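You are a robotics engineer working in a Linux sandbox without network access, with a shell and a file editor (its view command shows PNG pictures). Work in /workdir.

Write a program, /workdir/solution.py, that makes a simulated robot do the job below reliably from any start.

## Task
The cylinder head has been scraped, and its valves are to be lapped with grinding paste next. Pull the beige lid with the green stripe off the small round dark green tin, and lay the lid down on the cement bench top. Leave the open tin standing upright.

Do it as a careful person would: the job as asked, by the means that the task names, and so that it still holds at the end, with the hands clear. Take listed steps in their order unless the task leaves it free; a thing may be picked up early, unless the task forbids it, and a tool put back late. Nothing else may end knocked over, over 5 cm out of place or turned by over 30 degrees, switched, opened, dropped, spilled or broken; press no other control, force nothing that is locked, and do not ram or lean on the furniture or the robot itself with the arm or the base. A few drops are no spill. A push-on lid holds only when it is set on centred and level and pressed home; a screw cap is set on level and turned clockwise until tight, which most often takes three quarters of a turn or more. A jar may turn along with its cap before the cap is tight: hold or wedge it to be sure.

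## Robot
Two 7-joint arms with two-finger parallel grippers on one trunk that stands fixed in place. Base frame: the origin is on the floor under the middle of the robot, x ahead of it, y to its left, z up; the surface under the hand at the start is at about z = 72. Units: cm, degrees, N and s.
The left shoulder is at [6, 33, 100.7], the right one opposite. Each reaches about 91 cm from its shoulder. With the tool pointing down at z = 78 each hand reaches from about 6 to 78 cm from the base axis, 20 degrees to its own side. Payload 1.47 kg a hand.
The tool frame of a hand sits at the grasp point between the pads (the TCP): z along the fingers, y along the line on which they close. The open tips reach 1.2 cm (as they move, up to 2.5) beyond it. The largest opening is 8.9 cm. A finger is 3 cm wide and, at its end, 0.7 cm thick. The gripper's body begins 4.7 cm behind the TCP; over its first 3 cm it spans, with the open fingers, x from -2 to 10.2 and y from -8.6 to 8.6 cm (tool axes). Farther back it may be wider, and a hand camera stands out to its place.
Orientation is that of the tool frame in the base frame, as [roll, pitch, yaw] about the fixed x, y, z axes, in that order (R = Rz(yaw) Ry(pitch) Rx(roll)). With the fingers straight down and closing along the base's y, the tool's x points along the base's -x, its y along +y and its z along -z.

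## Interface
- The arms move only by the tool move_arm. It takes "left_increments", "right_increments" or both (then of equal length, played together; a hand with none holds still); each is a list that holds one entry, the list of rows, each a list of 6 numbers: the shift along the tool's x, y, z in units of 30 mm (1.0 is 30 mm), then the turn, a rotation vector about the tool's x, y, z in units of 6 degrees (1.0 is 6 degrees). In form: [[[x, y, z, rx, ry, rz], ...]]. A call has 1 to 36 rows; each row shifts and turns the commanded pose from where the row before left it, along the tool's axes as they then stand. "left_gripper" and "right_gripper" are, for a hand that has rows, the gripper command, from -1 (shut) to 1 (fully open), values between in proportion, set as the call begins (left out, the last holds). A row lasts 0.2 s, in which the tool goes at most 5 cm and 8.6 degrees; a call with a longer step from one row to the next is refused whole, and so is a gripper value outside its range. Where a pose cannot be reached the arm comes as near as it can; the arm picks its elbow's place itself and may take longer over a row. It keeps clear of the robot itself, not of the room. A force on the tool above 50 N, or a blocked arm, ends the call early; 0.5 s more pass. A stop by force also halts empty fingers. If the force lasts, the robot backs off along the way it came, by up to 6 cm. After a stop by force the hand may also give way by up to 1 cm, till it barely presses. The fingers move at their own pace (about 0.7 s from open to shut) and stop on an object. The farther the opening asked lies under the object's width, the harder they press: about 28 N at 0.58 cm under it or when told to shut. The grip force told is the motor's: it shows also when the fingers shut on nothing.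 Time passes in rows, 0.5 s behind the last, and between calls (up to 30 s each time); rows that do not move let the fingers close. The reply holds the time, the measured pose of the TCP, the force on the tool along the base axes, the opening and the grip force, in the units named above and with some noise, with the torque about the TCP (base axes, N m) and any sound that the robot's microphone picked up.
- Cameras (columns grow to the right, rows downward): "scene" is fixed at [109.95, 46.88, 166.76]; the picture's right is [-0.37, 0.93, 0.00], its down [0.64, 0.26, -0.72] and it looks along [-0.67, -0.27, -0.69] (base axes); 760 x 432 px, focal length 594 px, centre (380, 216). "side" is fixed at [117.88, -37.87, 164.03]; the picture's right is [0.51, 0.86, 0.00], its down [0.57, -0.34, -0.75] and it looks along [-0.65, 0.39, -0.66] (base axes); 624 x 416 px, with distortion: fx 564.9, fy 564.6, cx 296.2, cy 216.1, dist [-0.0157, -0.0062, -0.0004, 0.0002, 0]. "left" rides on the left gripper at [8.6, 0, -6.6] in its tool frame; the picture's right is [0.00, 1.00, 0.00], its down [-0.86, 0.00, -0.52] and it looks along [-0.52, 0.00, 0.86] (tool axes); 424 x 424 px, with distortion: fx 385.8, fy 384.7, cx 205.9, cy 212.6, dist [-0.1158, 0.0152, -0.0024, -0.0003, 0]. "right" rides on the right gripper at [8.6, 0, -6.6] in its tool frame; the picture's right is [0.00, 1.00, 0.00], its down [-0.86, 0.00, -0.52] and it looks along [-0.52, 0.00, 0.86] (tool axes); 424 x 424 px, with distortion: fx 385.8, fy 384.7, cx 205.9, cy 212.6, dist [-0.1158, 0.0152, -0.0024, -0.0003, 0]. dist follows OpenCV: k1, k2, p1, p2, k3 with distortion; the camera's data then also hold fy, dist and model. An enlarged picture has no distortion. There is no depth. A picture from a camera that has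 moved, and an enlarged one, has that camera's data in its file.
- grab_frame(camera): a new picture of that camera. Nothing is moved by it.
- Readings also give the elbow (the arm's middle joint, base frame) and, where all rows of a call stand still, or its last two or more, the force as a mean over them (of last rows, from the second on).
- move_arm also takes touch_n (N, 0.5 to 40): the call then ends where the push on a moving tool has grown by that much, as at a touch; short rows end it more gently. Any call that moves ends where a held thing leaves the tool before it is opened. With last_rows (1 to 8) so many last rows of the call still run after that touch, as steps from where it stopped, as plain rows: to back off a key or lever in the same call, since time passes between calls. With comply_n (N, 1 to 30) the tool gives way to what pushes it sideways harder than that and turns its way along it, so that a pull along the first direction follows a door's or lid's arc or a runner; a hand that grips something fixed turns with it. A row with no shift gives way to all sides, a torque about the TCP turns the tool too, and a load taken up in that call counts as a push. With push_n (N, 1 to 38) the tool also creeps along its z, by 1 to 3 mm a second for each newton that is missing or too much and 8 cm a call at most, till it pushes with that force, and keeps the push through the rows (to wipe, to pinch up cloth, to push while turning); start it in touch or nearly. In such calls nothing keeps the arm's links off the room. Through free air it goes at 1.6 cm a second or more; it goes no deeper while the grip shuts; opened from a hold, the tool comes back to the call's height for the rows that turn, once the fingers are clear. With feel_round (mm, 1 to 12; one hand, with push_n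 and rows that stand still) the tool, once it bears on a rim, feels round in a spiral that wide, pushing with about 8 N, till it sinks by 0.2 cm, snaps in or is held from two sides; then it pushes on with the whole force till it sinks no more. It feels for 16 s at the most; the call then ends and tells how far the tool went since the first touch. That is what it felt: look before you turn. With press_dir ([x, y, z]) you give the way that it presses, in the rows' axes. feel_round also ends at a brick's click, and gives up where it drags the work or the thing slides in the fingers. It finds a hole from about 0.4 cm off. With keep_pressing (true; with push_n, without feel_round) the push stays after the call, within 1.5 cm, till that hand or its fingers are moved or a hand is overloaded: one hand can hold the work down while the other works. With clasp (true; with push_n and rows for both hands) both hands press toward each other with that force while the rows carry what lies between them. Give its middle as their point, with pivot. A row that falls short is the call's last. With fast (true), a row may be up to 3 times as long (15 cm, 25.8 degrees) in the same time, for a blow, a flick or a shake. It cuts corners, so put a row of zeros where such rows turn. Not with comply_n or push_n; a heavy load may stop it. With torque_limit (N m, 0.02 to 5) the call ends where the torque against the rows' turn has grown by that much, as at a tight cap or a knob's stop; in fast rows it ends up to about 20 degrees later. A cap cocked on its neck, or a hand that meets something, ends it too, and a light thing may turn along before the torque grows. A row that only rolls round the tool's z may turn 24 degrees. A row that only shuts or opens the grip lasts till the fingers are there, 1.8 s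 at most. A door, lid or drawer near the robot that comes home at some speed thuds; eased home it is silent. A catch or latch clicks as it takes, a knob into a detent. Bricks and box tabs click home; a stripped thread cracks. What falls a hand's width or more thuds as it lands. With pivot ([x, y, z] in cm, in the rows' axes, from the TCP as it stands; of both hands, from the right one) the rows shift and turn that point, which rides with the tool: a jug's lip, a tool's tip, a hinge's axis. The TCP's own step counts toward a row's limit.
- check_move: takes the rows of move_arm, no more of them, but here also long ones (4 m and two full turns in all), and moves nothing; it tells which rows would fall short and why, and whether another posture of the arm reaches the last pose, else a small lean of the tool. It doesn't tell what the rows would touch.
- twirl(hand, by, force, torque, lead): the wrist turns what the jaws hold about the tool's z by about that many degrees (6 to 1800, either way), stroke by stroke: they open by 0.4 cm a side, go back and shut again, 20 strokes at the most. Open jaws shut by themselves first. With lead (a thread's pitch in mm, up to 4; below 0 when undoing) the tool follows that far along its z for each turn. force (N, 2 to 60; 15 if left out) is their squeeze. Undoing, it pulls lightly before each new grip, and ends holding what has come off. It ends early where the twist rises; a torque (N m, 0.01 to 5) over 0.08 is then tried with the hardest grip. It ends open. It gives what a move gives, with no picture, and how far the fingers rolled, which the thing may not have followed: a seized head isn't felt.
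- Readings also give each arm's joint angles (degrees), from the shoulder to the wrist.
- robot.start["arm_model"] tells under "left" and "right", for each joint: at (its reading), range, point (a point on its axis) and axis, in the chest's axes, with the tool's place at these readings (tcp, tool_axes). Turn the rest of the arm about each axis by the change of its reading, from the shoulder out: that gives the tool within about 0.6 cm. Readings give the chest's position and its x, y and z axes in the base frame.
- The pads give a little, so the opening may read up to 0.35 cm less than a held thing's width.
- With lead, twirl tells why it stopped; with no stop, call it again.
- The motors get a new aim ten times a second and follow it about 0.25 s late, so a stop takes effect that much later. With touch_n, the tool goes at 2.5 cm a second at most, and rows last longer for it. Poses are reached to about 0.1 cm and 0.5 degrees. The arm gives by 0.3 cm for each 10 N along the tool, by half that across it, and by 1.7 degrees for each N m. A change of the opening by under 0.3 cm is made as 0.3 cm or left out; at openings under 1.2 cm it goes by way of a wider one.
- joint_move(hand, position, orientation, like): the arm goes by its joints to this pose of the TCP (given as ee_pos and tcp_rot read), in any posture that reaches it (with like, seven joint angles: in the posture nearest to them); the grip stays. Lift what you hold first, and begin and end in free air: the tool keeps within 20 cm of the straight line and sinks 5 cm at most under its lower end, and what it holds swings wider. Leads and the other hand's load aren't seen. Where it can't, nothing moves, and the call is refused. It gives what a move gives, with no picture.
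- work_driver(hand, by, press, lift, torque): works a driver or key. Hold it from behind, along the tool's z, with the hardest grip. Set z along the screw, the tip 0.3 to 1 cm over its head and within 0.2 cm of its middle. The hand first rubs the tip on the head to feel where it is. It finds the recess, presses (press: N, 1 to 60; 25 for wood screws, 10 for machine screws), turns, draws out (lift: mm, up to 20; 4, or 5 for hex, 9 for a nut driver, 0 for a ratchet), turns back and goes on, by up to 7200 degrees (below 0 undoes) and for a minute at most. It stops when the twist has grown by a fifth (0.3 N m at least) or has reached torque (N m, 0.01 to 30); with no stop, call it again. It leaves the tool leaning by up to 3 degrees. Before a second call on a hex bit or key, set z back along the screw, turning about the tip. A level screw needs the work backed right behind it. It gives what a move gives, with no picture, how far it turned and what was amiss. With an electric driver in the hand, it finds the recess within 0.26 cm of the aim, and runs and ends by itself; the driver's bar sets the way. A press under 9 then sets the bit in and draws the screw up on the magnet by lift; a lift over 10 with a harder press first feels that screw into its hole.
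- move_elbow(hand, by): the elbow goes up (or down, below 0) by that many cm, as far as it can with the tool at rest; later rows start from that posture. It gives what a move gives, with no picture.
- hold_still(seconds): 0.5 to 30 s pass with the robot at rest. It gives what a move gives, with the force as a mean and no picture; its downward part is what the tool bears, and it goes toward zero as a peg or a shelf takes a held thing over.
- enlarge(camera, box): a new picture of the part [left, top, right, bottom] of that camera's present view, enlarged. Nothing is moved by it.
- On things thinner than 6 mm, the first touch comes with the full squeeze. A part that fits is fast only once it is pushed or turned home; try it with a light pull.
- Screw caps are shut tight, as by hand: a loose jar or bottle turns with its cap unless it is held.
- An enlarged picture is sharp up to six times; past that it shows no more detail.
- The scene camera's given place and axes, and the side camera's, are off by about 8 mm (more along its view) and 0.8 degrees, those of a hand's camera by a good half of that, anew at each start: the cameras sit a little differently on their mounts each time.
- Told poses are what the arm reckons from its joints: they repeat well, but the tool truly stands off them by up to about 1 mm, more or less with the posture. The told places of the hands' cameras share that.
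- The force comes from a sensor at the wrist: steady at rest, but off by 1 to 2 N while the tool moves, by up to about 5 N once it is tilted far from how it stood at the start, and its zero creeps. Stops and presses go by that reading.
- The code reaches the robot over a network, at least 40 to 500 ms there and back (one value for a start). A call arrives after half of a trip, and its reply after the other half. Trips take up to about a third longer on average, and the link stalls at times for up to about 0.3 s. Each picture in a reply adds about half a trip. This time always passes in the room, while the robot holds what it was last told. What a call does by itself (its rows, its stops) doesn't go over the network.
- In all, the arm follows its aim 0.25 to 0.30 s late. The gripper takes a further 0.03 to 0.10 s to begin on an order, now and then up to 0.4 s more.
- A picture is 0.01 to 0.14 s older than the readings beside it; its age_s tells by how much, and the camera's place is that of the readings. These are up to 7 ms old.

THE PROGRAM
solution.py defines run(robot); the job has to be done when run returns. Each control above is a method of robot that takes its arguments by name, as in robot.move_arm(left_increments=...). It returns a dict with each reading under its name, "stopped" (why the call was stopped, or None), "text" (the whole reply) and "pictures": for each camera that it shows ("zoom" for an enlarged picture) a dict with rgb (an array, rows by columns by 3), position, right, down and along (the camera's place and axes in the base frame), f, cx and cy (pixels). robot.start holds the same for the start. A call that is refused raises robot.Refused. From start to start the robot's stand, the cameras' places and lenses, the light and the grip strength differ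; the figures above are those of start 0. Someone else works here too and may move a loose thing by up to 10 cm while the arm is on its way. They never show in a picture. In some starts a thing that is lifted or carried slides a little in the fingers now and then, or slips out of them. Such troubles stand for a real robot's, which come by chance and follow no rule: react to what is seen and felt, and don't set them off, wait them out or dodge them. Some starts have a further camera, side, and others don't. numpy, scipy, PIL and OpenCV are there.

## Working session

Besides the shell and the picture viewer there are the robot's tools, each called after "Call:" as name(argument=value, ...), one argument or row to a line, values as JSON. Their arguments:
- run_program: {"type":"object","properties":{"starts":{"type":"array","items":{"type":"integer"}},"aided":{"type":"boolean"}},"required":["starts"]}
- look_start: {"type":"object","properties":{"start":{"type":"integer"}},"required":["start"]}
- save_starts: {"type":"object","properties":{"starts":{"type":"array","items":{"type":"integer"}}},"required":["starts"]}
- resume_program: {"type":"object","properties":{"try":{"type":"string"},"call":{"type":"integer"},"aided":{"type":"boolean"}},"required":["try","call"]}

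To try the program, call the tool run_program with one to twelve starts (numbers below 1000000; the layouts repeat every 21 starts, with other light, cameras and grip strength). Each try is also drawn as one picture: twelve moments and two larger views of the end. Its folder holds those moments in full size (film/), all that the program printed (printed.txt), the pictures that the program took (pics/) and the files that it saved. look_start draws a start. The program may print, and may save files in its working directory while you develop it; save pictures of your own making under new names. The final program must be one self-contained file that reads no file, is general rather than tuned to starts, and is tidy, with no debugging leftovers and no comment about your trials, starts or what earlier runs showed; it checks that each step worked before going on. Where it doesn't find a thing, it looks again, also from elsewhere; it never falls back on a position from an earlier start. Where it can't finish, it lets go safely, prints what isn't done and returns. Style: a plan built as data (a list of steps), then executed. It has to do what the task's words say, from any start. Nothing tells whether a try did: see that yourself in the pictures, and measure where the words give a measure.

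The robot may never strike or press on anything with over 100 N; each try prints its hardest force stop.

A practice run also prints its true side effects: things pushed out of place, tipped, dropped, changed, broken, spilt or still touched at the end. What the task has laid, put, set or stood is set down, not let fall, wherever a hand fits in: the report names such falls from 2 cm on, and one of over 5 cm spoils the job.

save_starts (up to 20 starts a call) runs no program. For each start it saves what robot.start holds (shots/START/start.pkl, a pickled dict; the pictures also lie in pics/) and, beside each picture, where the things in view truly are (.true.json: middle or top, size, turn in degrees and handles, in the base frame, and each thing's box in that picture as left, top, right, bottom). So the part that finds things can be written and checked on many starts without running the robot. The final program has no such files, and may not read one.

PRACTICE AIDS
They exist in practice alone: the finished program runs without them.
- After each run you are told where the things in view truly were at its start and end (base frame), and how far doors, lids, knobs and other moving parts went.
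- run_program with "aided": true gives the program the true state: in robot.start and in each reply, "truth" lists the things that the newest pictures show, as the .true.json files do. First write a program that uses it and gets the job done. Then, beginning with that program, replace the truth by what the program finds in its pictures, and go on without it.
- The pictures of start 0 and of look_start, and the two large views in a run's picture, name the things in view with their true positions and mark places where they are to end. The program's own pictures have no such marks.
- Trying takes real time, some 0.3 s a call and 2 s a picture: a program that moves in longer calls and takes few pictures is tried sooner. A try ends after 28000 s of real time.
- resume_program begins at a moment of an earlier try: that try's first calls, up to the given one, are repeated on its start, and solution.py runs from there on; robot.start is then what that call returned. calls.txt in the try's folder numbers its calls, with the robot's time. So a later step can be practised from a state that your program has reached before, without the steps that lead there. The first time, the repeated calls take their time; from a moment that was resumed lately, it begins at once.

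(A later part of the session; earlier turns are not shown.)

```bash
cd /workdir; cat > lst.py <<'E'
import pickle,json,glob,sys
for i in range(40):
    s=pickle.load(open(f'shots/{i}/start.pkl','rb'))
    T={}
    for f in glob.glob(f'shots/{i}/pics/*.true.json'):
        for t in json.load(open(f))['things']: T[t['name']]=t
    print(i, 'L',s['left_ee_pos'],'R',s['right_ee_pos'], list(s['pictures']), s['chest position'])
    for n in ['grinding paste tin','paste tin lid','cement bench top']:
        t=T.get(n)
        print('    ',n,t and (t.get('centre',t.get('top')),t['size'],t['yaw'],t.get('foot_top_z')))
    print('      ',[(n,t.get('centre',t.get('top'))) for n,t in T.items() if n not in ['grinding paste tin','paste tin lid','cement bench top']])
E
python lst.py
```

```text
0 L [43.23, 16.57, 103.45] R [41.89, -19.7, 101.85] ['scene', 'right', 'left', 'side'] [0.01, 0.0, 100.69]
     grinding paste tin ([51.0, 1.0, 74.9], [5.0, 5.0, 5.8], -90.0, [72.0, 77.8])
     paste tin lid ([51.0, 1.0, 77.9], [5.5, 5.3, 0.9], -90.0, [77.4, 78.3])
     cement bench top ([53.0, 1.0, 72.0], [112.0, 44.0], -90.0, None)
       [('small exhaust valve', [41.9, -19.0, 72.7]), ('large intake valve', [41.9, 21.0, 72.8]), ('cylinder head', [62.5, 37.5, 77.0]), ('lapping stick', [67.0, -29.1, 72.9]), ('T-handle scraper', [88.2, 4.9, 91.4]), ('small rag', [84.8, -25.4, 89.8])]
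1 L [40.58, 22.24, 106.39] R [42.14, -19.11, 102.22] ['scene', 'right', 'left', 'side'] [0.01, 0.0, 100.68]
     grinding paste tin ([61.0, 1.0, 74.9], [5.0, 5.0, 5.8], -90.0, [72.0, 77.8])
     paste tin lid ([61.0, 1.0, 77.9], [5.5, 5.3, 0.9], -90.0, [77.4, 78.3])
     cement bench top ([63.0, 1.0, 72.0], [112.0, 44.0], -90.0, None)
       [('small exhaust valve', [51.9, -19.0, 72.7]), ('large intake valve', [51.9, 21.0, 72.8]), ('cylinder head', [72.5, 37.5, 77.0])]
2 L [41.22, 21.01, 106.38] R [43.62, -15.63, 98.87] ['scene', 'right', 'left', 'side'] [0.01, -0.02, 100.7]
     grinding paste tin ([56.0, 1.0, 74.9], [5.0, 5.0, 5.8], -90.0, [72.0, 77.8])
     paste tin lid ([56.0, 1.0, 77.9], [5.5, 5.3, 0.9], -90.0, [77.4, 78.3])
     cement bench top ([58.0, 1.0, 72.0], [112.0, 44.0], -90.0, None)
       [('small exhaust valve', [46.9, -19.0, 72.7]), ('large intake valve', [46.9, 21.0, 72.8]), ('lapping stick', [72.0, -29.1, 72.9]), ('cylinder head', [67.5, 37.5, 77.0])]
3 L [42.7, 17.79, 102.6] R [43.7, -15.27, 104.71] ['scene', 'right', 'left', 'side'] [-0.01, -0.0, 100.7]
     grinding paste tin ([51.0, 1.0, 74.9], [5.0, 5.0, 5.8], -90.0, [72.0, 77.8])
     paste tin lid ([51.0, 1.0, 77.9], [5.5, 5.3, 0.9], -90.0, [77.4, 78.3])
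     cement bench top ([53.0, 1.0, 72.0], [112.0, 44.0], -90.0, None)
       [('large intake valve', [41.9, 21.0, 72.8]), ('small exhaust valve', [41.9, -19.0, 72.7]), ('cylinder head', [62.5, 37.5, 77.0]), ('lapping stick', [67.0, -29.1, 72.9]), ('T-handle scraper', [88.2, 4.9, 91.4]), ('small rag', [84.8, -25.4, 89.8])]
4 L [42.84, 17.48, 101.37] R [44.04, -14.13, 100.35] ['scene', 'right', 'left', 'side'] [-0.01, 0.01, 100.7]
     grinding paste tin ([61.0, 1.0, 74.9], [5.0, 5.0, 5.8], -90.0, [72.0, 77.8])
     paste tin lid ([61.0, 1.0, 77.9], [5.5, 5.3, 0.9], -90.0, [77.4, 78.3])
     cement bench top ([63.0, 1.0, 72.0], [112.0, 44.0], -90.0, None)
       [('small exhaust valve', [51.9, -19.0, 72.7]), ('large intake valve', [51.9, 21.0, 72.8]), ('cylinder head', [72.5, 37.5, 77.0])]
5 L [43.59, 15.65, 102.14] R [41.67, -20.3, 103.05] ['scene', 'right', 'left', 'side'] [0.0, 0.01, 100.69]
     grinding paste tin ([56.0, 1.0, 74.9], [5.0, 5.0, 5.8], -90.0, [72.0, 77.8])
     paste tin lid ([56.0, 1.0, 77.9], [5.5, 5.3, 0.9], -90.0, [77.4, 78.3])
     cement bench top ([58.0, 1.0, 72.0], [112.0, 44.0], -90.0, None)
       [('large intake valve', [46.9, 21.0, 72.8]), ('small exhaust valve', [46.9, -19.0, 72.7]), ('cylinder head', [67.5, 37.5, 77.0]), ('lapping stick', [72.0, -29.1, 72.9])]
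6 L [43.41, 16.08, 100.05] R [44.15, -13.95, 101.82] ['scene', 'right', 'left', 'side'] [0.01, 0.01, 100.69]
     grinding paste tin ([51.0, 1.0, 74.9], [5.0, 5.0, 5.8], -90.0, [72.0, 77.8])
     paste tin lid ([51.0, 1.0, 77.9], [5.5, 5.3, 0.9], -90.0, [77.4, 78.3])
     cement bench top ([53.0, 1.0, 72.0], [112.0, 44.0], -90.0, None)
       [('large intake valve', [41.9, 21.0, 72.8]), ('small exhaust valve', [41.9, -19.0, 72.7]), ('cylinder head', [62.5, 37.5, 77.0]), ('lapping stick', [67.0, -29.1, 72.9]), ('T-handle scraper', [88.2, 4.9, 91.4]), ('small rag', [84.8, -25.4, 89.8]), ('narrow oily rag', [86.7, -15.4, 90.1]), ('split pin', [77.7, 10.5, 72.1])]
7 L [41.89, 19.66, 104.84] R [44.02, -14.26, 98.58] ['scene', 'right', 'left', 'side'] [0.0, -0.02, 100.69]
     grinding paste tin ([61.0, 1.0, 74.9], [5.0, 5.0, 5.8], -90.0, [72.0, 77.8])
     paste tin lid ([61.0, 1.0, 77.9], [5.5, 5.3, 0.9], -90.0, [77.4, 78.3])
     cement bench top ([63.0, 1.0, 72.0], [112.0, 44.0], -90.0, None)
       [('small exhaust valve', [51.9, -19.0, 72.7]), ('large intake valve', [51.9, 21.0, 72.8]), ('cylinder head', [72.5, 37.5, 77.0]), ('lapping stick', [77.0, -29.1, 72.9])]
8 L [56.34, 20.01, 98.66] R [48.41, -22.46, 100.74] ['scene', 'right', 'left', 'side'] [0.02, 0.0, 100.69]
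     grinding paste tin ([56.0, 1.0, 74.9], [5.0, 5.0, 5.8], -90.0, [72.0, 77.8])
     paste tin lid ([56.0, 1.0, 77.9], [5.5, 5.3, 0.9], -90.0, [77.4, 78.3])
     cement bench top ([58.0, 1.0, 72.0], [112.0, 44.0], -90.0, None)
       [('large intake valve', [46.9, 21.0, 72.8]), ('small exhaust valve', [46.9, -19.0, 72.7]), ('cylinder head', [67.5, 37.5, 77.0]), ('T-handle scraper', [93.2, 4.9, 91.4]), ('lapping stick', [72.0, -29.1, 72.9]), ('split pin', [82.7, 10.5, 72.1]), ('cream-handled pick', [93.5, 2.3, 91.3]), ('small rag', [89.8, -25.3, 89.8]), ('low wooden stool', [98.2, 14.3, 81.5])]
9 L [44.44, 25.06, 101.67] R [43.79, -15.01, 100.2] ['scene', 'right', 'left', 'side'] [0.01, 0.01, 100.7]
     grinding paste tin ([61.0, 1.0, 74.9], [5.0, 5.0, 5.8], -90.0, [72.0, 77.8])
     paste tin lid ([61.0, 1.0, 77.9], [5.5, 5.3, 0.9], -90.0, [77.4, 78.3])
     cement bench top ([63.0, 1.0, 72.0], [112.0, 44.0], -90.0, None)
       [('small exhaust valve', [51.9, -19.0, 72.7]), ('large intake valve', [51.9, 21.0, 72.8]), ('cylinder head', [72.5, 37.5, 77.0])]
10 L [48.8, 21.84, 95.36] R [55.2, -23.68, 98.4] ['scene', 'right', 'left', 'side'] [-0.01, 0.01, 100.69]
     grinding paste tin ([56.0, 1.0, 74.9], [5.0, 5.0, 5.8], -90.0, [72.0, 77.8])
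     paste tin lid ([56.0, 1.0, 77.9], [5.5, 5.3, 0.9], -90.0, [77.4, 78.3])
     cement bench top ([58.0, 1.0, 72.0], [112.0, 44.0], -90.0, None)
       [('large intake valve', [46.9, 21.0, 72.8]), ('small exhaust valve', [46.9, -19.0, 72.7]), ('cylinder head', [67.5, 37.5, 77.0]), ('lapping stick', [72.0, -29.1, 72.9]), ('small rag', [89.8, -25.4, 89.8]), ('narrow oily rag', [91.7, -15.4, 90.1]), ('T-handle scraper', [93.2, 4.9, 91.4]), ('split pin', [82.7, 10.5, 72.1])]
11 L [41.75, 19.99, 103.08] R [43.4, -16.03, 103.52] ['scene', 'right', 'left', 'side'] [0.0, 0.0, 100.72]
     grinding paste tin ([61.0, 1.0, 74.9], [5.0, 5.0, 5.8], -90.0, [72.0, 77.8])
     paste tin lid ([61.0, 1.0, 77.9], [5.5, 5.3, 0.9], -90.0, [77.4, 78.3])
     cement bench top ([63.0, 1.0, 72.0], [112.0, 44.0], -90.0, None)
       [('small exhaust valve', [51.9, -19.0, 72.7]), ('large intake valve', [51.9, 21.0, 72.8]), ('cylinder head', [72.5, 37.5, 77.0])]
12 L [46.59, 17.96, 97.24] R [42.06, -19.25, 104.13] ['scene', 'right', 'left', 'side'] [0.0, 0.02, 100.7]
     grinding paste tin ([56.0, 1.0, 74.9], [5.0, 5.0, 5.8], -90.0, [72.0, 77.8])
     paste tin lid ([56.0, 1.0, 77.9], [5.5, 5.3, 0.9], -90.0, [77.4, 78.3])
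     cement bench top ([58.0, 1.0, 72.0], [112.0, 44.0], -90.0, None)
       [('large intake valve', [46.9, 21.0, 72.8]), ('small exhaust valve', [46.9, -19.0, 72.7]), ('cylinder head', [67.5, 37.5, 77.0]), ('T-handle scraper', [93.2, 4.9, 91.4]), ('lapping stick', [72.0, -29.1, 72.9]), ('split pin', [82.7, 10.5, 72.1])]
13 L [43.07, 16.97, 105.83] R [56.21, -27.73, 96.26] ['scene', 'right', 'left', 'side'] [-0.0, -0.01, 100.7]
     grinding paste tin ([61.0, 1.0, 74.9], [5.0, 5.0, 5.8], -90.0, [72.0, 77.8])
     paste tin lid ([61.0, 1.0, 77.9], [5.5, 5.3, 0.9], -90.0, [77.4, 78.3])
     cement bench top ([63.0, 1.0, 72.0], [112.0, 44.0], -90.0, None)
       [('small exhaust valve', [51.9, -19.0, 72.7]), ('lapping stick', [77.0, -29.1, 72.9]), ('large intake valve', [51.9, 21.0, 72.8]), ('small rag', [94.8, -25.4, 89.8]), ('narrow oily rag', [96.7, -15.4, 90.1]), ('cylinder head', [72.5, 37.5, 77.0])]
14 L [42.39, 18.56, 102.46] R [43.35, -16.26, 105.15] ['scene', 'right', 'left', 'side'] [0.0, -0.02, 100.7]
     grinding paste tin ([56.0, 1.0, 74.9], [5.0, 5.0, 5.8], -90.0, [72.0, 77.8])
     paste tin lid ([56.0, 1.0, 77.9], [5.5, 5.3, 0.9], -90.0, [77.4, 78.3])
     cement bench top ([58.0, 1.0, 72.0], [112.0, 44.0], -90.0, None)
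       [('large intake valve', [46.9, 21.0, 72.8]), ('small exhaust valve', [46.9, -19.0, 72.7]), ('cylinder head', [67.5, 37.5, 77.0]), ('lapping stick', [72.0, -29.1, 72.9])]
15 L [43.78, 15.0, 101.21] R [54.43, -26.26, 100.07] ['scene', 'right', 'left', 'side'] [0.01, -0.01, 100.71]
     grinding paste tin ([61.0, 1.0, 74.9], [5.0, 5.0, 5.8], -90.0, [72.0, 77.8])
     paste tin lid ([61.0, 1.0, 77.9], [5.5, 5.3, 0.9], -90.0, [77.4, 78.3])
     cement bench top ([63.0, 1.0, 72.0], [112.0, 44.0], -90.0, None)
       [('small exhaust valve', [51.9, -19.0, 72.7]), ('large intake valve', [51.9, 21.0, 72.8]), ('lapping stick', [77.0, -29.1, 72.9]), ('small rag', [94.8, -25.4, 89.8]), ('cylinder head', [72.5, 37.5, 77.0]), ('narrow oily rag', [96.7, -15.4, 90.1])]
16 L [41.62, 20.26, 103.75] R [49.65, -16.06, 96.3] ['scene', 'right', 'left', 'side'] [-0.02, -0.02, 100.71]
     grinding paste tin ([56.0, 1.0, 74.9], [5.0, 5.0, 5.8], -90.0, [72.0, 77.8])
     paste tin lid ([56.0, 1.0, 77.9], [5.5, 5.3, 0.9], -90.0, [77.4, 78.3])
     cement bench top ([58.0, 1.0, 72.0], [112.0, 44.0], -90.0, None)
       [('small exhaust valve', [46.9, -19.0, 72.7]), ('large intake valve', [46.9, 21.0, 72.8]), ('lapping stick', [72.0, -29.1, 72.9]), ('cylinder head', [67.5, 37.5, 77.0]), ('small rag', [89.8, -25.4, 89.8]), ('narrow oily rag', [91.7, -15.4, 90.1]), ('T-handle scraper', [93.2, 4.9, 91.4])]
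17 L [49.51, 19.61, 96.46] R [43.41, -15.88, 102.97] ['scene', 'right', 'left', 'side'] [-0.0, -0.01, 100.69]
     grinding paste tin ([56.0, 1.0, 74.9], [5.0, 5.0, 5.8], -90.0, [72.0, 77.8])
     paste tin lid ([56.0, 1.0, 77.9], [5.5, 5.3, 0.9], -90.0, [77.4, 78.3])
     cement bench top ([58.0, 1.0, 72.0], [112.0, 44.0], -90.0, None)
       [('large intake valve', [46.9, 21.0, 72.8]), ('small exhaust valve', [46.9, -19.0, 72.7]), ('cylinder head', [67.5, 37.5, 77.0]), ('T-handle scraper', [93.2, 4.9, 91.4]), ('split pin', [82.7, 10.5, 72.1]), ('lapping stick', [72.0, -29.1, 72.9])]
18 L [43.83, 14.94, 106.21] R [41.41, -20.71, 103.04] ['scene', 'right', 'left', 'side'] [-0.02, 0.01, 100.68]
     grinding paste tin ([56.0, 1.0, 74.9], [5.0, 5.0, 5.8], -90.0, [72.0, 77.8])
     paste tin lid ([56.0, 1.0, 77.9], [5.5, 5.3, 0.9], -90.0, [77.4, 78.3])
     cement bench top ([58.0, 1.0, 72.0], [112.0, 44.0], -90.0, None)
       [('small exhaust valve', [46.9, -19.0, 72.7]), ('large intake valve', [46.9, 21.0, 72.8]), ('cylinder head', [67.5, 37.5, 77.0]), ('lapping stick', [72.0, -29.1, 72.9])]
19 L [43.81, 14.97, 98.6] R [59.61, -18.56, 96.22] ['scene', 'right', 'left', 'side'] [-0.01, 0.02, 100.69]
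     grinding paste tin ([56.0, 1.0, 74.9], [5.0, 5.0, 5.8], -90.0, [72.0, 77.8])
     paste tin lid ([56.0, 1.0, 77.9], [5.5, 5.3, 0.9], -90.0, [77.4, 78.3])
     cement bench top ([58.0, 1.0, 72.0], [112.0, 44.0], -90.0, None)
       [('small exhaust valve', [46.9, -19.0, 72.7]), ('large intake valve', [46.9, 21.0, 72.8]), ('lapping stick', [72.0, -29.1, 72.9]), ('small rag', [89.8, -25.4, 89.8]), ('narrow oily rag', [91.7, -15.4, 90.1]), ('T-handle scraper', [93.2, 4.9, 91.4]), ('cylinder head', [67.5, 37.5, 77.0]), ('cream-handled pick', [93.5, 2.3, 91.3]), ('engine crankcase', [99.4, -16.3, 87.9]), ('large oily rag', [103.0, -18.9, 93.0]), ('split pin', [82.7, 10.5, 72.1])]
20 L [42.58, 18.01, 104.39] R [43.8, -14.99, 99.0] ['scene', 'right', 'left', 'side'] [-0.01, 0.01, 100.71]
     grinding paste tin ([56.0, 1.0, 74.9], [5.0, 5.0, 5.8], -90.0, [72.0, 77.8])
     paste tin lid ([56.0, 1.0, 77.9], [5.5, 5.3, 0.9], -90.0, [77.4, 78.3])
     cement bench top ([58.0, 1.0, 72.0], [112.0, 44.0], -90.0, None)
       [('small exhaust valve', [46.9, -19.0, 72.7]), ('large intake valve', [46.9, 21.0, 72.8]), ('cylinder head', [67.5, 37.5, 77.0]), ('lapping stick', [72.0, -29.1, 72.9])]
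21 L [42.05, 19.26, 101.44] R [44.19, -13.74, 103.22] ['scene', 'right', 'left', 'side'] [0.0, 0.0, 100.69]
     grinding paste tin ([51.0, 1.0, 74.9], [5.0, 5.0, 5.8], -90.0, [72.0, 77.8])
     paste tin lid ([51.0, 1.0, 77.9], [5.5, 5.3, 0.9], -90.0, [77.4, 78.3])
     cement bench top ([53.0, 1.0, 72.0], [112.0, 44.0], -90.0, None)
       [('large intake valve', [41.9, 21.0, 72.8]), ('small exhaust valve', [41.9, -19.0, 72.7]), ('cylinder head', [62.5, 37.5, 77.0]), ('lapping stick', [67.0, -29.1, 72.9]), ('T-handle scraper', [88.2, 4.9, 91.4]), ('small rag', [84.8, -25.4, 89.8]), ('narrow oily rag', [86.7, -15.4, 90.1])]
22 L [43.51, 15.83, 100.32] R [53.75, -23.87, 98.21] ['scene', 'right', 'left', 'side'] [-0.01, -0.01, 100.7]
     grinding paste tin ([61.0, 1.0, 74.9], [5.0, 5.0, 5.8], -90.0, [72.0, 77.8])
     paste tin lid ([61.0, 1.0, 77.9], [5.5, 5.3, 0.9], -90.0, [77.4, 78.3])
     cement bench top ([63.0, 1.0, 72.0], [112.0, 44.0], -90.0, None)
       [('small exhaust valve', [51.9, -19.0, 72.7]), ('large intake valve', [51.9, 21.0, 72.8]), ('lapping stick', [77.0, -29.1, 72.9]), ('cylinder head', [72.5, 37.5, 77.0]), ('small rag', [94.8, -25.4, 89.8]), ('narrow oily rag', [96.7, -15.4, 90.1])]
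23 L [43.72, 15.27, 104.29] R [42.71, -17.67, 103.11] ['scene', 'right', 'left', 'side'] [0.0, -0.01, 100.7]
     grinding paste tin ([56.0, 1.0, 74.9], [5.0, 5.0, 5.8], -90.0, [72.0, 77.8])
     paste tin lid ([56.0, 1.0, 77.9], [5.5, 5.3, 0.9], -90.0, [77.4, 78.3])
     cement bench top ([58.0, 1.0, 72.0], [112.0, 44.0], -90.0, None)
       [('small exhaust valve', [46.9, -19.0, 72.7]), ('large intake valve', [46.9, 21.0, 72.8]), ('cylinder head', [67.5, 37.5, 77.0]), ('lapping stick', [72.0, -29.1, 72.9])]
24 L [42.17, 19.04, 101.8] R [54.15, -17.42, 97.56] ['scene', 'right', 'left', 'side'] [-0.0, 0.01, 100.71]
     grinding paste tin ([51.0, 1.0, 74.9], [5.0, 5.0, 5.8], -90.0, [72.0, 77.8])
     paste tin lid ([51.0, 1.0, 77.9], [5.5, 5.3, 0.9], -90.0, [77.4, 78.3])
     cement bench top ([53.0, 1.0, 72.0], [112.0, 44.0], -90.0, None)
       [('small exhaust valve', [41.9, -19.0, 72.7]), ('large intake valve', [41.9, 21.0, 72.8]), ('lapping stick', [67.0, -29.1, 72.9]), ('small rag', [84.8, -25.4, 89.8]), ('narrow oily rag', [86.7, -15.4, 90.1]), ('cylinder head', [62.5, 37.5, 77.0]), ('T-handle scraper', [88.2, 4.9, 91.4]), ('cream-handled pick', [88.5, 2.3, 91.3]), ('engine crankcase', [94.4, -16.3, 87.9]), ('large oily rag', [98.0, -18.9, 93.0]), ('split pin', [77.7, 10.5, 72.1])]
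25 L [47.41, 24.58, 99.5] R [43.92, -14.61, 102.81] ['scene', 'right', 'left', 'side'] [0.01, 0.02, 100.71]
     grinding paste tin ([61.0, 1.0, 74.9], [5.0, 5.0, 5.8], -90.0, [72.0, 77.8])
     paste tin lid ([61.0, 1.0, 77.9], [5.5, 5.3, 0.9], -90.0, [77.4, 78.3])
     cement bench top ([63.0, 1.0, 72.0], [112.0, 44.0], -90.0, None)
       [('large intake valve', [51.9, 21.0, 72.8]), ('small exhaust valve', [51.9, -19.0, 72.7]), ('cylinder head', [72.5, 37.5, 77.0])]
26 L [42.96, 17.32, 101.04] R [57.06, -21.57, 96.63] ['scene', 'right', 'left', 'side'] [-0.01, -0.01, 100.7]
     grinding paste tin ([56.0, 1.0, 74.9], [5.0, 5.0, 5.8], -90.0, [72.0, 77.8])
     paste tin lid ([56.0, 1.0, 77.9], [5.5, 5.3, 0.9], -90.0, [77.4, 78.3])
     cement bench top ([58.0, 1.0, 72.0], [112.0, 44.0], -90.0, None)
       [('small exhaust valve', [46.9, -19.0, 72.7]), ('large intake valve', [46.9, 21.0, 72.8]), ('lapping stick', [72.0, -29.1, 72.9]), ('small rag', [89.8, -25.4, 89.8]), ('narrow oily rag', [91.7, -15.4, 90.1]), ('cylinder head', [67.5, 37.5, 77.0]), ('T-handle scraper', [93.2, 4.9, 91.4]), ('cream-handled pick', [93.5, 2.3, 91.3])]
27 L [59.94, 23.04, 98.96] R [43.58, -15.56, 99.67] ['scene', 'right', 'left', 'side'] [-0.02, -0.0, 100.69]
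     grinding paste tin ([51.0, 1.0, 74.9], [5.0, 5.0, 5.8], -90.0, [72.0, 77.8])
     paste tin lid ([51.0, 1.0, 77.9], [5.5, 5.3, 0.9], -90.0, [77.4, 78.3])
     cement bench top ([53.0, 1.0, 72.0], [112.0, 44.0], -90.0, None)
       [('cylinder head', [62.5, 37.5, 77.0]), ('small exhaust valve', [41.9, -19.0, 72.7]), ('T-handle scraper', [88.2, 4.9, 91.4]), ('large intake valve', [41.9, 21.0, 72.8]), ('cream-handled pick', [88.5, 2.3, 91.3]), ('split pin', [77.7, 10.5, 72.1]), ('low wooden stool', [93.2, 14.3, 81.5]), ('lapping stick', [67.0, -29.1, 72.9]), ('petrol bottle', [101.6, 21.1, 101.0]), ('bottle cap', [101.6, 21.1, 110.5]), ('small rag', [84.8, -25.4, 89.8]), ('narrow oily rag', [86.7, -15.4, 90.1])]
28 L [43.03, 17.08, 105.01] R [42.21, -19.05, 104.11] ['scene', 'right', 'left', 'side'] [-0.01, 0.0, 100.7]
     grinding paste tin ([61.0, 1.0, 74.9], [5.0, 5.0, 5.8], -90.0, [72.0, 77.8])
     paste tin lid ([61.0, 1.0, 77.9], [5.5, 5.3, 0.9], -90.0, [77.4, 78.3])
     cement bench top ([63.0, 1.0, 72.0], [112.0, 44.0], -90.0, None)
       [('small exhaust valve', [51.9, -19.0, 72.7]), ('large intake valve', [51.9, 21.0, 72.8]), ('cylinder head', [72.5, 37.5, 77.0])]
29 L [46.57, 16.18, 95.6] R [52.43, -17.67, 96.19] ['scene', 'right', 'left', 'side'] [-0.0, 0.0, 100.7]
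     grinding paste tin ([56.0, 1.0, 74.9], [5.0, 5.0, 5.8], -90.0, [72.0, 77.8])
     paste tin lid ([56.0, 1.0, 77.9], [5.5, 5.3, 0.9], -90.0, [77.4, 78.3])
     cement bench top ([58.0, 1.0, 72.0], [112.0, 44.0], -90.0, None)
       [('large intake valve', [46.9, 21.0, 72.8]), ('small exhaust valve', [46.9, -19.0, 72.7]), ('lapping stick', [72.0, -29.1, 72.9]), ('cylinder head', [67.5, 37.5, 77.0]), ('small rag', [89.8, -25.4, 89.8]), ('narrow oily rag', [91.7, -15.4, 90.1]), ('T-handle scraper', [93.2, 4.9, 91.4]), ('split pin', [82.7, 10.5, 72.1]), ('cream-handled pick', [93.5, 2.3, 91.3])]
30 L [40.81, 21.87, 102.35] R [44.0, -14.37, 103.3] ['scene', 'right', 'left', 'side'] [0.0, -0.02, 100.71]
     grinding paste tin ([61.0, 1.0, 74.9], [5.0, 5.0, 5.8], -90.0, [72.0, 77.8])
     paste tin lid ([61.0, 1.0, 77.9], [5.5, 5.3, 0.9], -90.0, [77.4, 78.3])
     cement bench top ([63.0, 1.0, 72.0], [112.0, 44.0], -90.0, None)
       [('large intake valve', [51.9, 21.0, 72.8]), ('small exhaust valve', [51.9, -19.0, 72.7]), ('cylinder head', [72.5, 37.5, 77.0])]
31 L [43.73, 15.18, 100.17] R [43.78, -14.92, 100.1] ['scene', 'right', 'left', 'side'] [-0.0, 0.01, 100.69]
     grinding paste tin ([56.0, 1.0, 74.9], [5.0, 5.0, 5.8], -90.0, [72.0, 77.8])
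     paste tin lid ([56.0, 1.0, 77.9], [5.5, 5.3, 0.9], -90.0, [77.4, 78.3])
     cement bench top ([58.0, 1.0, 72.0], [112.0, 44.0], -90.0, None)
       [('small exhaust valve', [46.9, -19.0, 72.7]), ('large intake valve', [46.9, 21.0, 72.8]), ('cylinder head', [67.5, 37.5, 77.0]), ('lapping stick', [72.0, -29.1, 72.9])]
32 L [42.12, 19.14, 104.67] R [43.8, -14.93, 106.04] ['scene', 'right', 'left', 'side'] [-0.01, 0.01, 100.7]
     grinding paste tin ([61.0, 1.0, 74.9], [5.0, 5.0, 5.8], -90.0, [72.0, 77.8])
     paste tin lid ([61.0, 1.0, 77.9], [5.5, 5.3, 0.9], -90.0, [77.4, 78.3])
     cement bench top ([63.0, 1.0, 72.0], [112.0, 44.0], -90.0, None)
       [('large intake valve', [51.9, 21.0, 72.8]), ('small exhaust valve', [51.9, -19.0, 72.7]), ('cylinder head', [72.5, 37.5, 77.0])]
33 L [48.33, 22.68, 99.41] R [46.76, -23.05, 96.77] ['scene', 'right', 'left', 'side'] [0.0, -0.01, 100.7]
     grinding paste tin ([56.0, 1.0, 74.9], [5.0, 5.0, 5.8], -90.0, [72.0, 77.8])
     paste tin lid ([56.0, 1.0, 77.9], [5.5, 5.3, 0.9], -90.0, [77.4, 78.3])
     cement bench top ([58.0, 1.0, 72.0], [112.0, 44.0], -90.0, None)
       [('small exhaust valve', [46.9, -19.0, 72.7]), ('large intake valve', [46.9, 21.0, 72.8]), ('cylinder head', [67.5, 37.5, 77.0]), ('lapping stick', [72.0, -29.1, 72.9]), ('T-handle scraper', [93.2, 4.9, 91.4]), ('small rag', [89.8, -25.4, 89.8])]
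34 L [42.0, 19.54, 105.41] R [53.27, -19.05, 97.56] ['scene', 'right', 'left', 'side'] [0.0, -0.02, 100.7]
     grinding paste tin ([61.0, 1.0, 74.9], [5.0, 5.0, 5.8], -90.0, [72.0, 77.8])
     paste tin lid ([61.0, 1.0, 77.9], [5.5, 5.3, 0.9], -90.0, [77.4, 78.3])
     cement bench top ([63.0, 1.0, 72.0], [112.0, 44.0], -90.0, None)
       [('small exhaust valve', [51.9, -19.0, 72.7]), ('large intake valve', [51.9, 21.0, 72.8]), ('lapping stick', [77.0, -29.1, 72.9]), ('small rag', [94.8, -25.4, 89.8]), ('cylinder head', [72.5, 37.5, 77.0]), ('narrow oily rag', [96.7, -15.4, 90.1])]
35 L [41.94, 19.65, 106.39] R [60.66, -18.66, 95.81] ['scene', 'right', 'left', 'side'] [-0.0, 0.0, 100.7]
     grinding paste tin ([56.0, 1.0, 74.9], [5.0, 5.0, 5.8], -90.0, [72.0, 77.8])
     paste tin lid ([56.0, 1.0, 77.9], [5.5, 5.3, 0.9], -90.0, [77.4, 78.3])
     cement bench top ([58.0, 1.0, 72.0], [112.0, 44.0], -90.0, None)
       [('small exhaust valve', [46.9, -19.0, 72.7]), ('lapping stick', [72.0, -29.1, 72.9]), ('small rag', [89.8, -25.4, 89.8]), ('narrow oily rag', [91.7, -15.4, 90.1]), ('large intake valve', [46.9, 21.0, 72.8]), ('T-handle scraper', [93.2, 4.9, 91.4]), ('cream-handled pick', [93.5, 2.3, 91.3]), ('cylinder head', [67.5, 37.5, 77.0]), ('engine crankcase', [99.4, -16.3, 87.9]), ('large oily rag', [103.0, -18.9, 93.0]), ('split pin', [82.7, 10.5, 72.1])]
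36 L [42.93, 17.26, 105.42] R [43.97, -14.19, 105.89] ['scene', 'right', 'left', 'side'] [0.01, -0.01, 100.69]
     grinding paste tin ([61.0, 1.0, 74.9], [5.0, 5.0, 5.8], -90.0, [72.0, 77.8])
     paste tin lid ([61.0, 1.0, 77.9], [5.5, 5.3, 0.9], -90.0, [77.4, 78.3])
     cement bench top ([63.0, 1.0, 72.0], [112.0, 44.0], -90.0, None)
       [('large intake valve', [51.9, 21.0, 72.8]), ('small exhaust valve', [51.9, -19.0, 72.7]), ('cylinder head', [72.5, 37.5, 77.0])]
37 L [48.73, 21.93, 98.94] R [43.13, -16.72, 103.89] ['scene', 'right', 'left', 'side'] [-0.01, -0.0, 100.7]
     grinding paste tin ([56.0, 1.0, 74.9], [5.0, 5.0, 5.8], -90.0, [72.0, 77.8])
     paste tin lid ([56.0, 1.0, 77.9], [5.5, 5.3, 0.9], -90.0, [77.4, 78.3])
     cement bench top ([58.0, 1.0, 72.0], [112.0, 44.0], -90.0, None)
       [('large intake valve', [46.9, 21.0, 72.8]), ('cylinder head', [67.5, 37.5, 77.0]), ('small exhaust valve', [46.9, -19.0, 72.7]), ('T-handle scraper', [93.2, 4.9, 91.4]), ('lapping stick', [72.0, -29.1, 72.9]), ('split pin', [82.7, 10.5, 72.1])]
38 L [45.28, 22.23, 102.94] R [41.09, -21.31, 106.37] ['scene', 'right', 'left', 'side'] [0.01, 0.01, 100.7]
     grinding paste tin ([56.0, 1.0, 74.9], [5.0, 5.0, 5.8], -90.0, [72.0, 77.8])
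     paste tin lid ([56.0, 1.0, 77.9], [5.5, 5.3, 0.9], -90.0, [77.4, 78.3])
     cement bench top ([58.0, 1.0, 72.0], [112.0, 44.0], -90.0, None)
       [('large intake valve', [46.9, 21.0, 72.8]), ('small exhaust valve', [46.9, -19.0, 72.7]), ('cylinder head', [67.5, 37.5, 77.0])]
39 L [43.68, 15.39, 99.48] R [43.74, -15.24, 101.84] ['scene', 'right', 'left', 'side'] [0.01, -0.01, 100.69]
     grinding paste tin ([56.0, 1.0, 74.9], [5.0, 5.0, 5.8], -90.0, [72.0, 77.8])
     paste tin lid ([56.0, 1.0, 77.9], [5.5, 5.3, 0.9], -90.0, [77.4, 78.3])
     cement bench top ([58.0, 1.0, 72.0], [112.0, 44.0], -90.0, None)
       [('large intake valve', [46.9, 21.0, 72.8]), ('small exhaust valve', [46.9, -19.0, 72.7]), ('cylinder head', [67.5, 37.5, 77.0]), ('lapping stick', [72.0, -29.1, 72.9])]
```

```bash
cd /workdir; cat > mont.py <<'E'
import pickle,numpy as np,cv2
for g in range(4):
    ims=[]
    for i in range(g*6,g*6+6):
        s=pickle.load(open(f'shots/{i}/start.pkl','rb'))
        im=s['pictures']['scene']['rgb'].copy()
        im=cv2.resize(im,(760,432))
        cv2.putText(im,str(i),(5,25),0,0.9,(255,255,0),2)
        ims.append(im)
    m=np.vstack([np.hstack(ims[k:k+2]) for k in range(0,6,2)])
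    cv2.imwrite(f'm_scene{g}.png',m[:,:,::-1])
E
python mont.py
```

```text
(no output)
```

View /workdir/m_scene0.png

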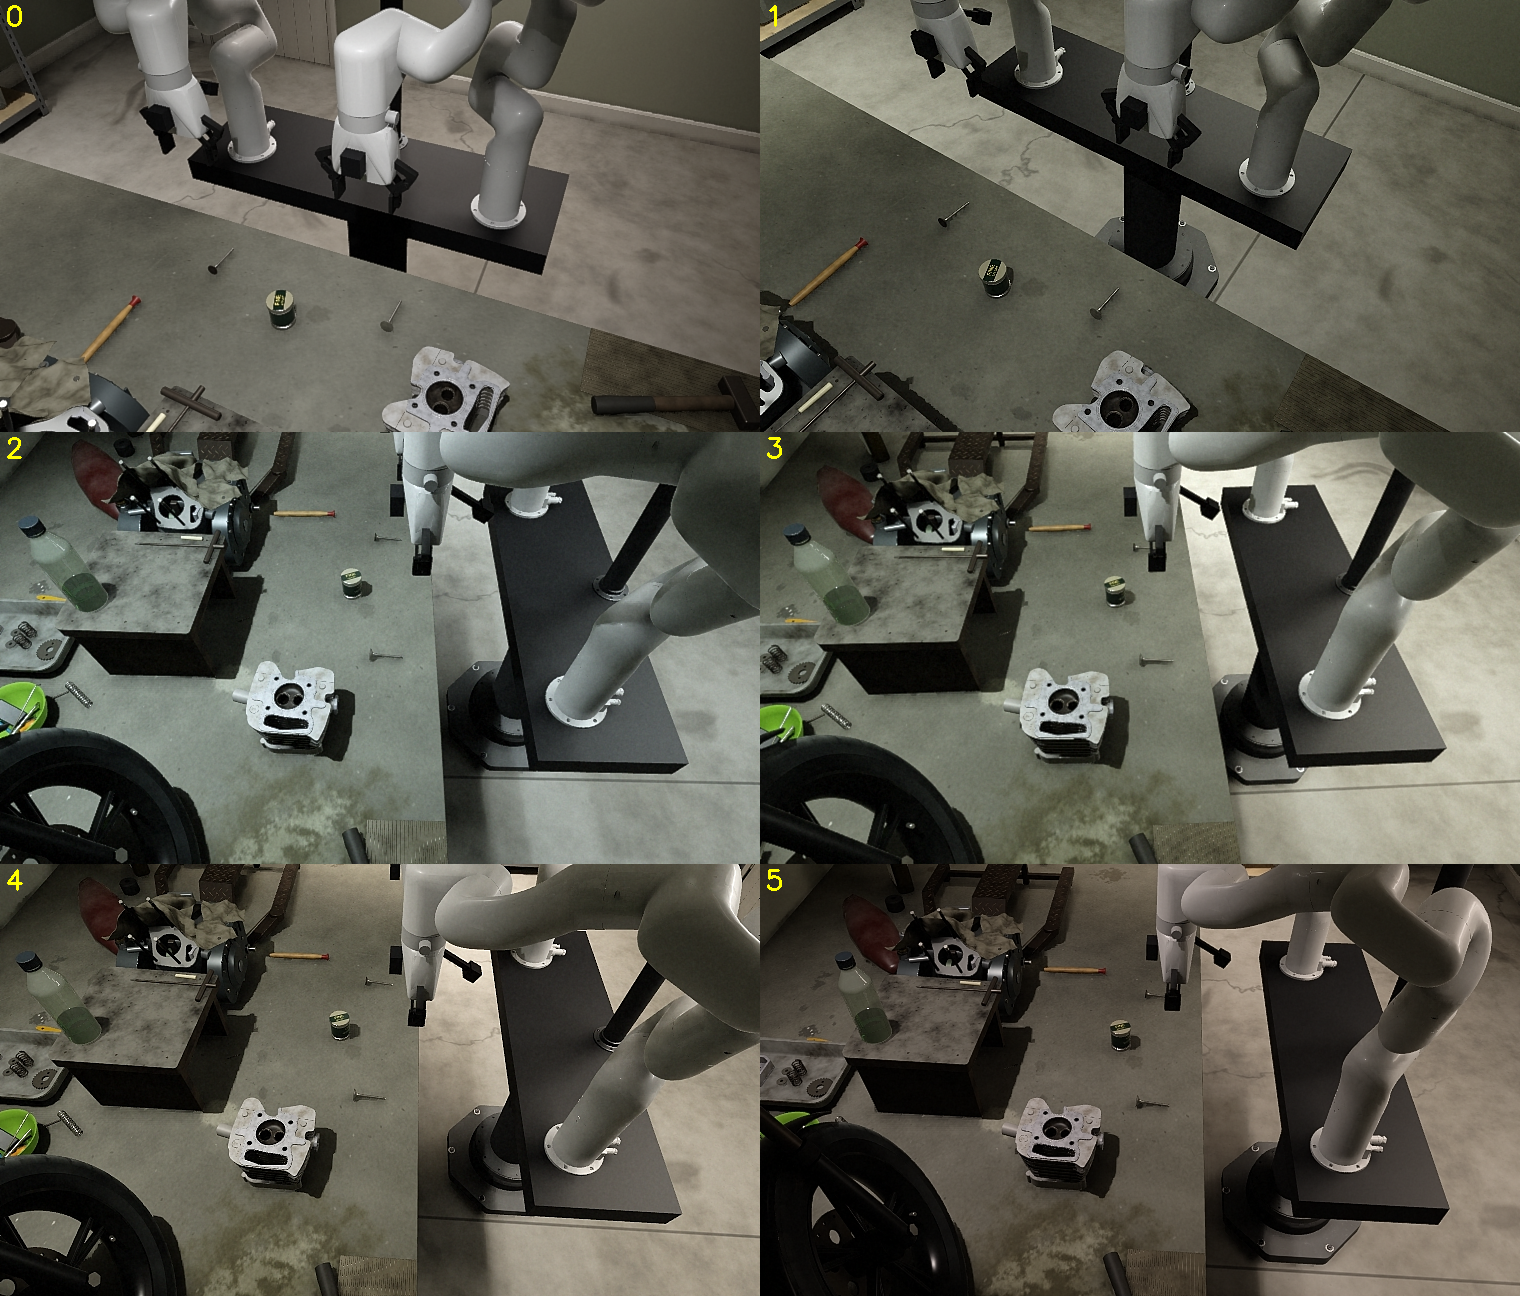

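```bash
cd /workdir; cat > mont2.py <<'E'
import pickle,numpy as np,cv2,json
ims=[]
for i in range(12):
    s=pickle.load(open(f'shots/{i}/start.pkl','rb'))
    row=[]
    for c in ['scene','side','left','right']:
        p=s['pictures'][c]
        T={t['name']:t for t in json.load(open(f'shots/{i}/pics/000_{c}.true.json'))['things']}
        t=T.get('paste tin lid')
        if t is None or 'box' not in t: row.append(np.zeros((200,200,3),np.uint8)); continue
        b=t['box']; cx=(b[0]+b[2])/2; cy=(b[1]+b[3])/2
        r=30 if c in('scene','side') else 60
        im=cv2.getRectSubPix(np.ascontiguousarray(p['rgb']),(2*r,2*r),(cx,cy+ (5 if r==30 else -10)))
        row.append(cv2.resize(im,(200,200),interpolation=cv2.INTER_CUBIC))
    ims.append(np.hstack(row))
m=np.hstack([np.vstack(ims[:6]),np.vstack(ims[6:])])
cv2.imwrite('m_tin.png',m[:,:,::-1])
for i in range(40):
    s=pickle.load(open(f'shots/{i}/start.pkl','rb'))
    print(i,[(c,p['rgb'].shape[:2],p['f'],p['position'].tolist() if c in('scene','side') else '') for c,p in s['pictures'].items()], s['left_tcp_rot'],s['right_tcp_rot'])
E
python mont2.py
```

```text
0 [('scene', (432, 760), 593.5, [109.95, 46.88, 166.76]), ('right', (424, 424), 385.8, ''), ('left', (424, 424), 385.8, ''), ('side', (416, 624), 564.9, [117.88, -37.87, 164.03])] [179.9, 0.0, 180.0] [180.0, 0.0, 179.9]
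1 [('scene', (432, 760), 593.5, [99.84, 56.16, 173.3]), ('right', (424, 424), 385.8, ''), ('left', (424, 424), 385.8, ''), ('side', (416, 624), 564.9, [71.32, -65.79, 173.36])] [-180.0, 0.0, -180.0] [-179.9, -0.1, 179.9]
2 [('scene', (432, 760), 450.9, [46.31, 80.2, 161.95]), ('right', (424, 424), 385.8, ''), ('left', (424, 424), 385.8, ''), ('side', (416, 624), 564.9, [117.81, -48.43, 162.15])] [180.0, -0.1, -180.0] [179.9, 0.0, 179.9]
3 [('scene', (432, 760), 466.7, [47.99, 84.87, 157.05]), ('right', (424, 424), 385.8, ''), ('left', (424, 424), 385.8, ''), ('side', (416, 624), 564.9, [134.21, 3.59, 157.24])] [180.0, -0.1, 180.0] [-180.0, 0.0, 180.0]
4 [('scene', (432, 760), 446.5, [47.4, 80.14, 161.41]), ('right', (424, 424), 385.8, ''), ('left', (424, 424), 385.8, ''), ('side', (416, 624), 564.9, [138.46, -17.13, 161.59])] [180.0, 0.0, -180.0] [-179.9, 0.0, 180.0]
5 [('scene', (432, 760), 593.5, [44.07, 112.3, 178.08]), ('right', (424, 424), 385.8, ''), ('left', (424, 424), 385.8, ''), ('side', (416, 624), 564.9, [95.45, -73.28, 156.5])] [-179.9, 0.0, 180.0] [179.9, -0.1, 179.8]
6 [('scene', (432, 760), 593.5, [119.79, -9.58, 171.32]), ('right', (424, 424), 385.8, ''), ('left', (424, 424), 385.8, ''), ('side', (416, 624), 564.9, [83.55, 55.83, 176.18])] [180.0, 0.0, 180.0] [180.0, -0.1, -180.0]
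7 [('scene', (432, 760), 592.9, [149.78, 16.4, 147.71]), ('right', (424, 424), 385.8, ''), ('left', (424, 424), 385.8, ''), ('side', (416, 624), 564.9, [41.14, 112.55, 176.37])] [-180.0, 0.0, 180.0] [-179.9, 0.0, 180.0]
8 [('scene', (432, 760), 593.5, [121.94, -10.72, 173.5]), ('right', (424, 424), 385.8, ''), ('left', (424, 424), 385.8, ''), ('side', (416, 624), 394.0, [16.7, 56.45, 173.35])] [-180.0, 0.0, -179.9] [-179.9, -0.1, 180.0]
9 [('scene', (432, 760), 593.5, [105.71, -41.85, 177.42]), ('right', (424, 424), 385.8, ''), ('left', (424, 424), 385.8, ''), ('side', (416, 624), 564.9, [82.63, 59.39, 177.33])] [-180.0, 0.0, 180.0] [179.7, 0.0, -180.0]
10 [('scene', (432, 760), 593.5, [133.03, 46.05, 149.15]), ('right', (424, 424), 385.8, ''), ('left', (424, 424), 385.8, ''), ('side', (416, 624), 564.9, [112.27, -42.48, 170.08])] [-179.9, 0.0, -179.9] [180.0, 0.0, 179.9]
11 [('scene', (432, 760), 593.5, [99.85, 100.74, 183.69]), ('right', (424, 424), 385.8, ''), ('left', (424, 424), 385.8, ''), ('side', (416, 624), 564.9, [137.12, -29.33, 158.87])] [180.0, 0.0, -180.0] [180.0, 0.0, 179.9]
12 [('scene', (432, 760), 582.0, [141.09, 38.79, 142.81]), ('right', (424, 424), 385.8, ''), ('left', (424, 424), 385.8, ''), ('side', (416, 624), 561.2, [142.78, -32.93, 142.7])] [-180.0, 0.0, 180.0] [-180.0, 0.0, 179.9]
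13 [('scene', (432, 760), 593.5, [150.53, -25.15, 142.49]), ('right', (424, 424), 385.8, ''), ('left', (424, 424), 385.8, ''), ('side', (416, 624), 564.9, [142.48, 46.38, 142.57])] [180.0, 0.1, 179.9] [-180.0, 0.1, 179.9]
14 [('scene', (432, 760), 428.2, [22.03, 75.5, 159.75]), ('right', (424, 424), 385.8, ''), ('left', (424, 424), 385.8, ''), ('side', (416, 624), 550.4, [84.37, 77.31, 159.85])] [-180.0, 0.0, -180.0] [-180.0, 0.1, 179.9]
15 [('scene', (432, 760), 470.7, [60.08, 93.11, 145.31]), ('right', (424, 424), 385.8, ''), ('left', (424, 424), 385.8, ''), ('side', (416, 624), 481.1, [145.34, 36.52, 145.5])] [-180.0, 0.0, 180.0] [-180.0, 0.1, 179.9]
16 [('scene', (432, 760), 455.8, [50.45, 79.75, 162.84]), ('right', (424, 424), 385.8, ''), ('left', (424, 424), 385.8, ''), ('side', (416, 624), 564.9, [90.14, -69.72, 163.02])] [180.0, 0.0, -180.0] [180.0, 0.1, 179.9]
17 [('scene', (432, 760), 593.5, [97.47, -45.47, 177.19]), ('right', (424, 424), 385.8, ''), ('left', (424, 424), 385.8, ''), ('side', (416, 624), 564.9, [114.43, 22.18, 177.19])] [-179.9, 0.0, -179.8] [179.9, -0.1, 179.9]
18 [('scene', (432, 760), 593.5, [156.3, -61.68, 168.72]), ('right', (424, 424), 385.8, ''), ('left', (424, 424), 385.8, ''), ('side', (416, 624), 522.5, [69.89, 89.46, 149.25])] [-179.9, 0.1, 180.0] [180.0, 0.0, -180.0]
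19 [('scene', (432, 760), 593.5, [146.35, -25.36, 140.96]), ('right', (424, 424), 385.8, ''), ('left', (424, 424), 385.8, ''), ('side', (416, 624), 556.6, [29.35, -89.95, 140.92])] [-180.0, 0.0, 180.0] [-180.0, 0.0, 180.0]
20 [('scene', (432, 760), 593.5, [124.09, 41.32, 162.13]), ('right', (424, 424), 385.8, ''), ('left', (424, 424), 385.8, ''), ('side', (416, 624), 550.7, [77.22, 84.57, 153.9])] [-179.9, 0.1, 179.9] [179.9, 0.1, 180.0]
21 [('scene', (432, 760), 593.5, [139.35, -16.38, 147.83]), ('right', (424, 424), 385.8, ''), ('left', (424, 424), 385.8, ''), ('side', (416, 624), 564.9, [125.42, 51.77, 147.9])] [-179.8, 0.0, 179.8] [-180.0, 0.0, -180.0]
22 [('scene', (432, 760), 591.6, [153.63, 13.19, 142.17]), ('right', (424, 424), 385.8, ''), ('left', (424, 424), 385.8, ''), ('side', (416, 624), 423.5, [13.44, 82.41, 141.99])] [180.0, 0.0, -180.0] [180.0, 0.0, -180.0]
23 [('scene', (432, 760), 593.5, [136.82, 49.74, 140.59]), ('right', (424, 424), 385.8, ''), ('left', (424, 424), 385.8, ''), ('side', (416, 624), 475.7, [131.54, -55.78, 140.44])] [-180.0, 0.0, -180.0] [-180.0, 0.0, 180.0]
24 [('scene', (432, 760), 593.5, [138.38, 1.09, 151.76]), ('right', (424, 424), 385.8, ''), ('left', (424, 424), 385.8, ''), ('side', (416, 624), 451.7, [50.29, 88.99, 151.62])] [-180.0, 0.1, 179.9] [180.0, 0.0, -180.0]
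25 [('scene', (432, 760), 593.5, [95.8, 70.89, 163.52]), ('right', (424, 424), 385.8, ''), ('left', (424, 424), 385.8, ''), ('side', (416, 624), 564.9, [124.99, -31.77, 169.33])] [179.9, 0.1, 180.0] [180.0, 0.0, 180.0]
26 [('scene', (432, 760), 593.5, [146.95, -5.01, 146.06]), ('right', (424, 424), 385.8, ''), ('left', (424, 424), 385.8, ''), ('side', (416, 624), 421.3, [25.86, 87.83, 145.91])] [-180.0, 0.1, -180.0] [-180.0, 0.0, -179.8]
27 [('scene', (432, 760), 593.5, [10.58, 115.17, 165.21]), ('right', (424, 424), 385.8, ''), ('left', (424, 424), 385.8, ''), ('side', (416, 624), 512.2, [141.57, -4.22, 146.74])] [180.0, 0.0, 179.9] [180.0, 0.0, 180.0]
28 [('scene', (432, 760), 593.5, [138.57, -24.27, 159.28]), ('right', (424, 424), 385.8, ''), ('left', (424, 424), 385.8, ''), ('side', (416, 624), 564.9, [133.53, 38.48, 159.27])] [180.0, 0.0, -180.0] [180.0, 0.1, 179.9]
29 [('scene', (432, 760), 593.5, [147.31, 10.91, 144.9]), ('right', (424, 424), 385.8, ''), ('left', (424, 424), 385.8, ''), ('side', (416, 624), 564.9, [79.68, 84.39, 153.25])] [179.9, 0.0, -179.9] [180.0, 0.0, -180.0]
30 [('scene', (432, 760), 542.1, [76.3, 66.0, 173.97]), ('right', (424, 424), 385.8, ''), ('left', (424, 424), 385.8, ''), ('side', (416, 624), 564.9, [136.57, 47.3, 150.09])] [-179.9, 0.0, -179.9] [180.0, 0.0, 179.9]
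31 [('scene', (432, 760), 593.5, [150.29, -5.55, 140.17]), ('right', (424, 424), 385.8, ''), ('left', (424, 424), 385.8, ''), ('side', (416, 624), 412.3, [29.62, 77.61, 160.69])] [-180.0, 0.0, 179.9] [-179.9, 0.0, -180.0]
32 [('scene', (432, 760), 593.5, [107.38, -57.21, 167.1]), ('right', (424, 424), 385.8, ''), ('left', (424, 424), 385.8, ''), ('side', (416, 624), 564.9, [132.17, 22.26, 167.08])] [-180.0, -0.1, -179.9] [179.9, 0.1, 180.0]
33 [('scene', (432, 760), 593.5, [129.9, 42.14, 155.63]), ('right', (424, 424), 385.8, ''), ('left', (424, 424), 385.8, ''), ('side', (416, 624), 564.9, [93.08, -67.47, 163.7])] [180.0, 0.1, -180.0] [-179.9, 0.0, 179.9]
34 [('scene', (432, 760), 593.5, [144.17, -11.58, 156.15]), ('right', (424, 424), 385.8, ''), ('left', (424, 424), 385.8, ''), ('side', (416, 624), 564.9, [104.07, 73.63, 156.06])] [180.0, 0.0, -180.0] [180.0, 0.0, -180.0]
35 [('scene', (432, 760), 593.5, [124.62, 39.41, 162.65]), ('right', (424, 424), 385.8, ''), ('left', (424, 424), 385.8, ''), ('side', (416, 624), 432.5, [46.55, 79.74, 162.48])] [-180.0, 0.1, 180.0] [180.0, 0.0, 180.0]
36 [('scene', (432, 760), 593.5, [153.96, -11.95, 141.41]), ('right', (424, 424), 385.8, ''), ('left', (424, 424), 385.8, ''), ('side', (416, 624), 564.9, [107.94, 82.58, 141.4])] [180.0, 0.0, 180.0] [180.0, -0.1, 179.9]
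37 [('scene', (432, 760), 593.5, [134.68, -21.06, 159.13]), ('right', (424, 424), 385.8, ''), ('left', (424, 424), 385.8, ''), ('side', (416, 624), 550.0, [32.45, -81.91, 154.31])] [-180.0, 0.1, 180.0] [180.0, -0.1, -179.9]
38 [('scene', (432, 760), 593.5, [138.52, 21.7, 154.92]), ('right', (424, 424), 385.8, ''), ('left', (424, 424), 385.8, ''), ('side', (416, 624), 564.9, [94.37, 65.9, 166.22])] [180.0, 0.0, -180.0] [-179.9, 0.1, -180.0]
39 [('scene', (432, 760), 593.5, [77.85, 67.26, 171.48]), ('right', (424, 424), 385.8, ''), ('left', (424, 424), 385.8, ''), ('side', (416, 624), 564.9, [121.58, -21.43, 171.58])] [180.0, 0.1, 179.9] [180.0, 0.0, 179.9]
```

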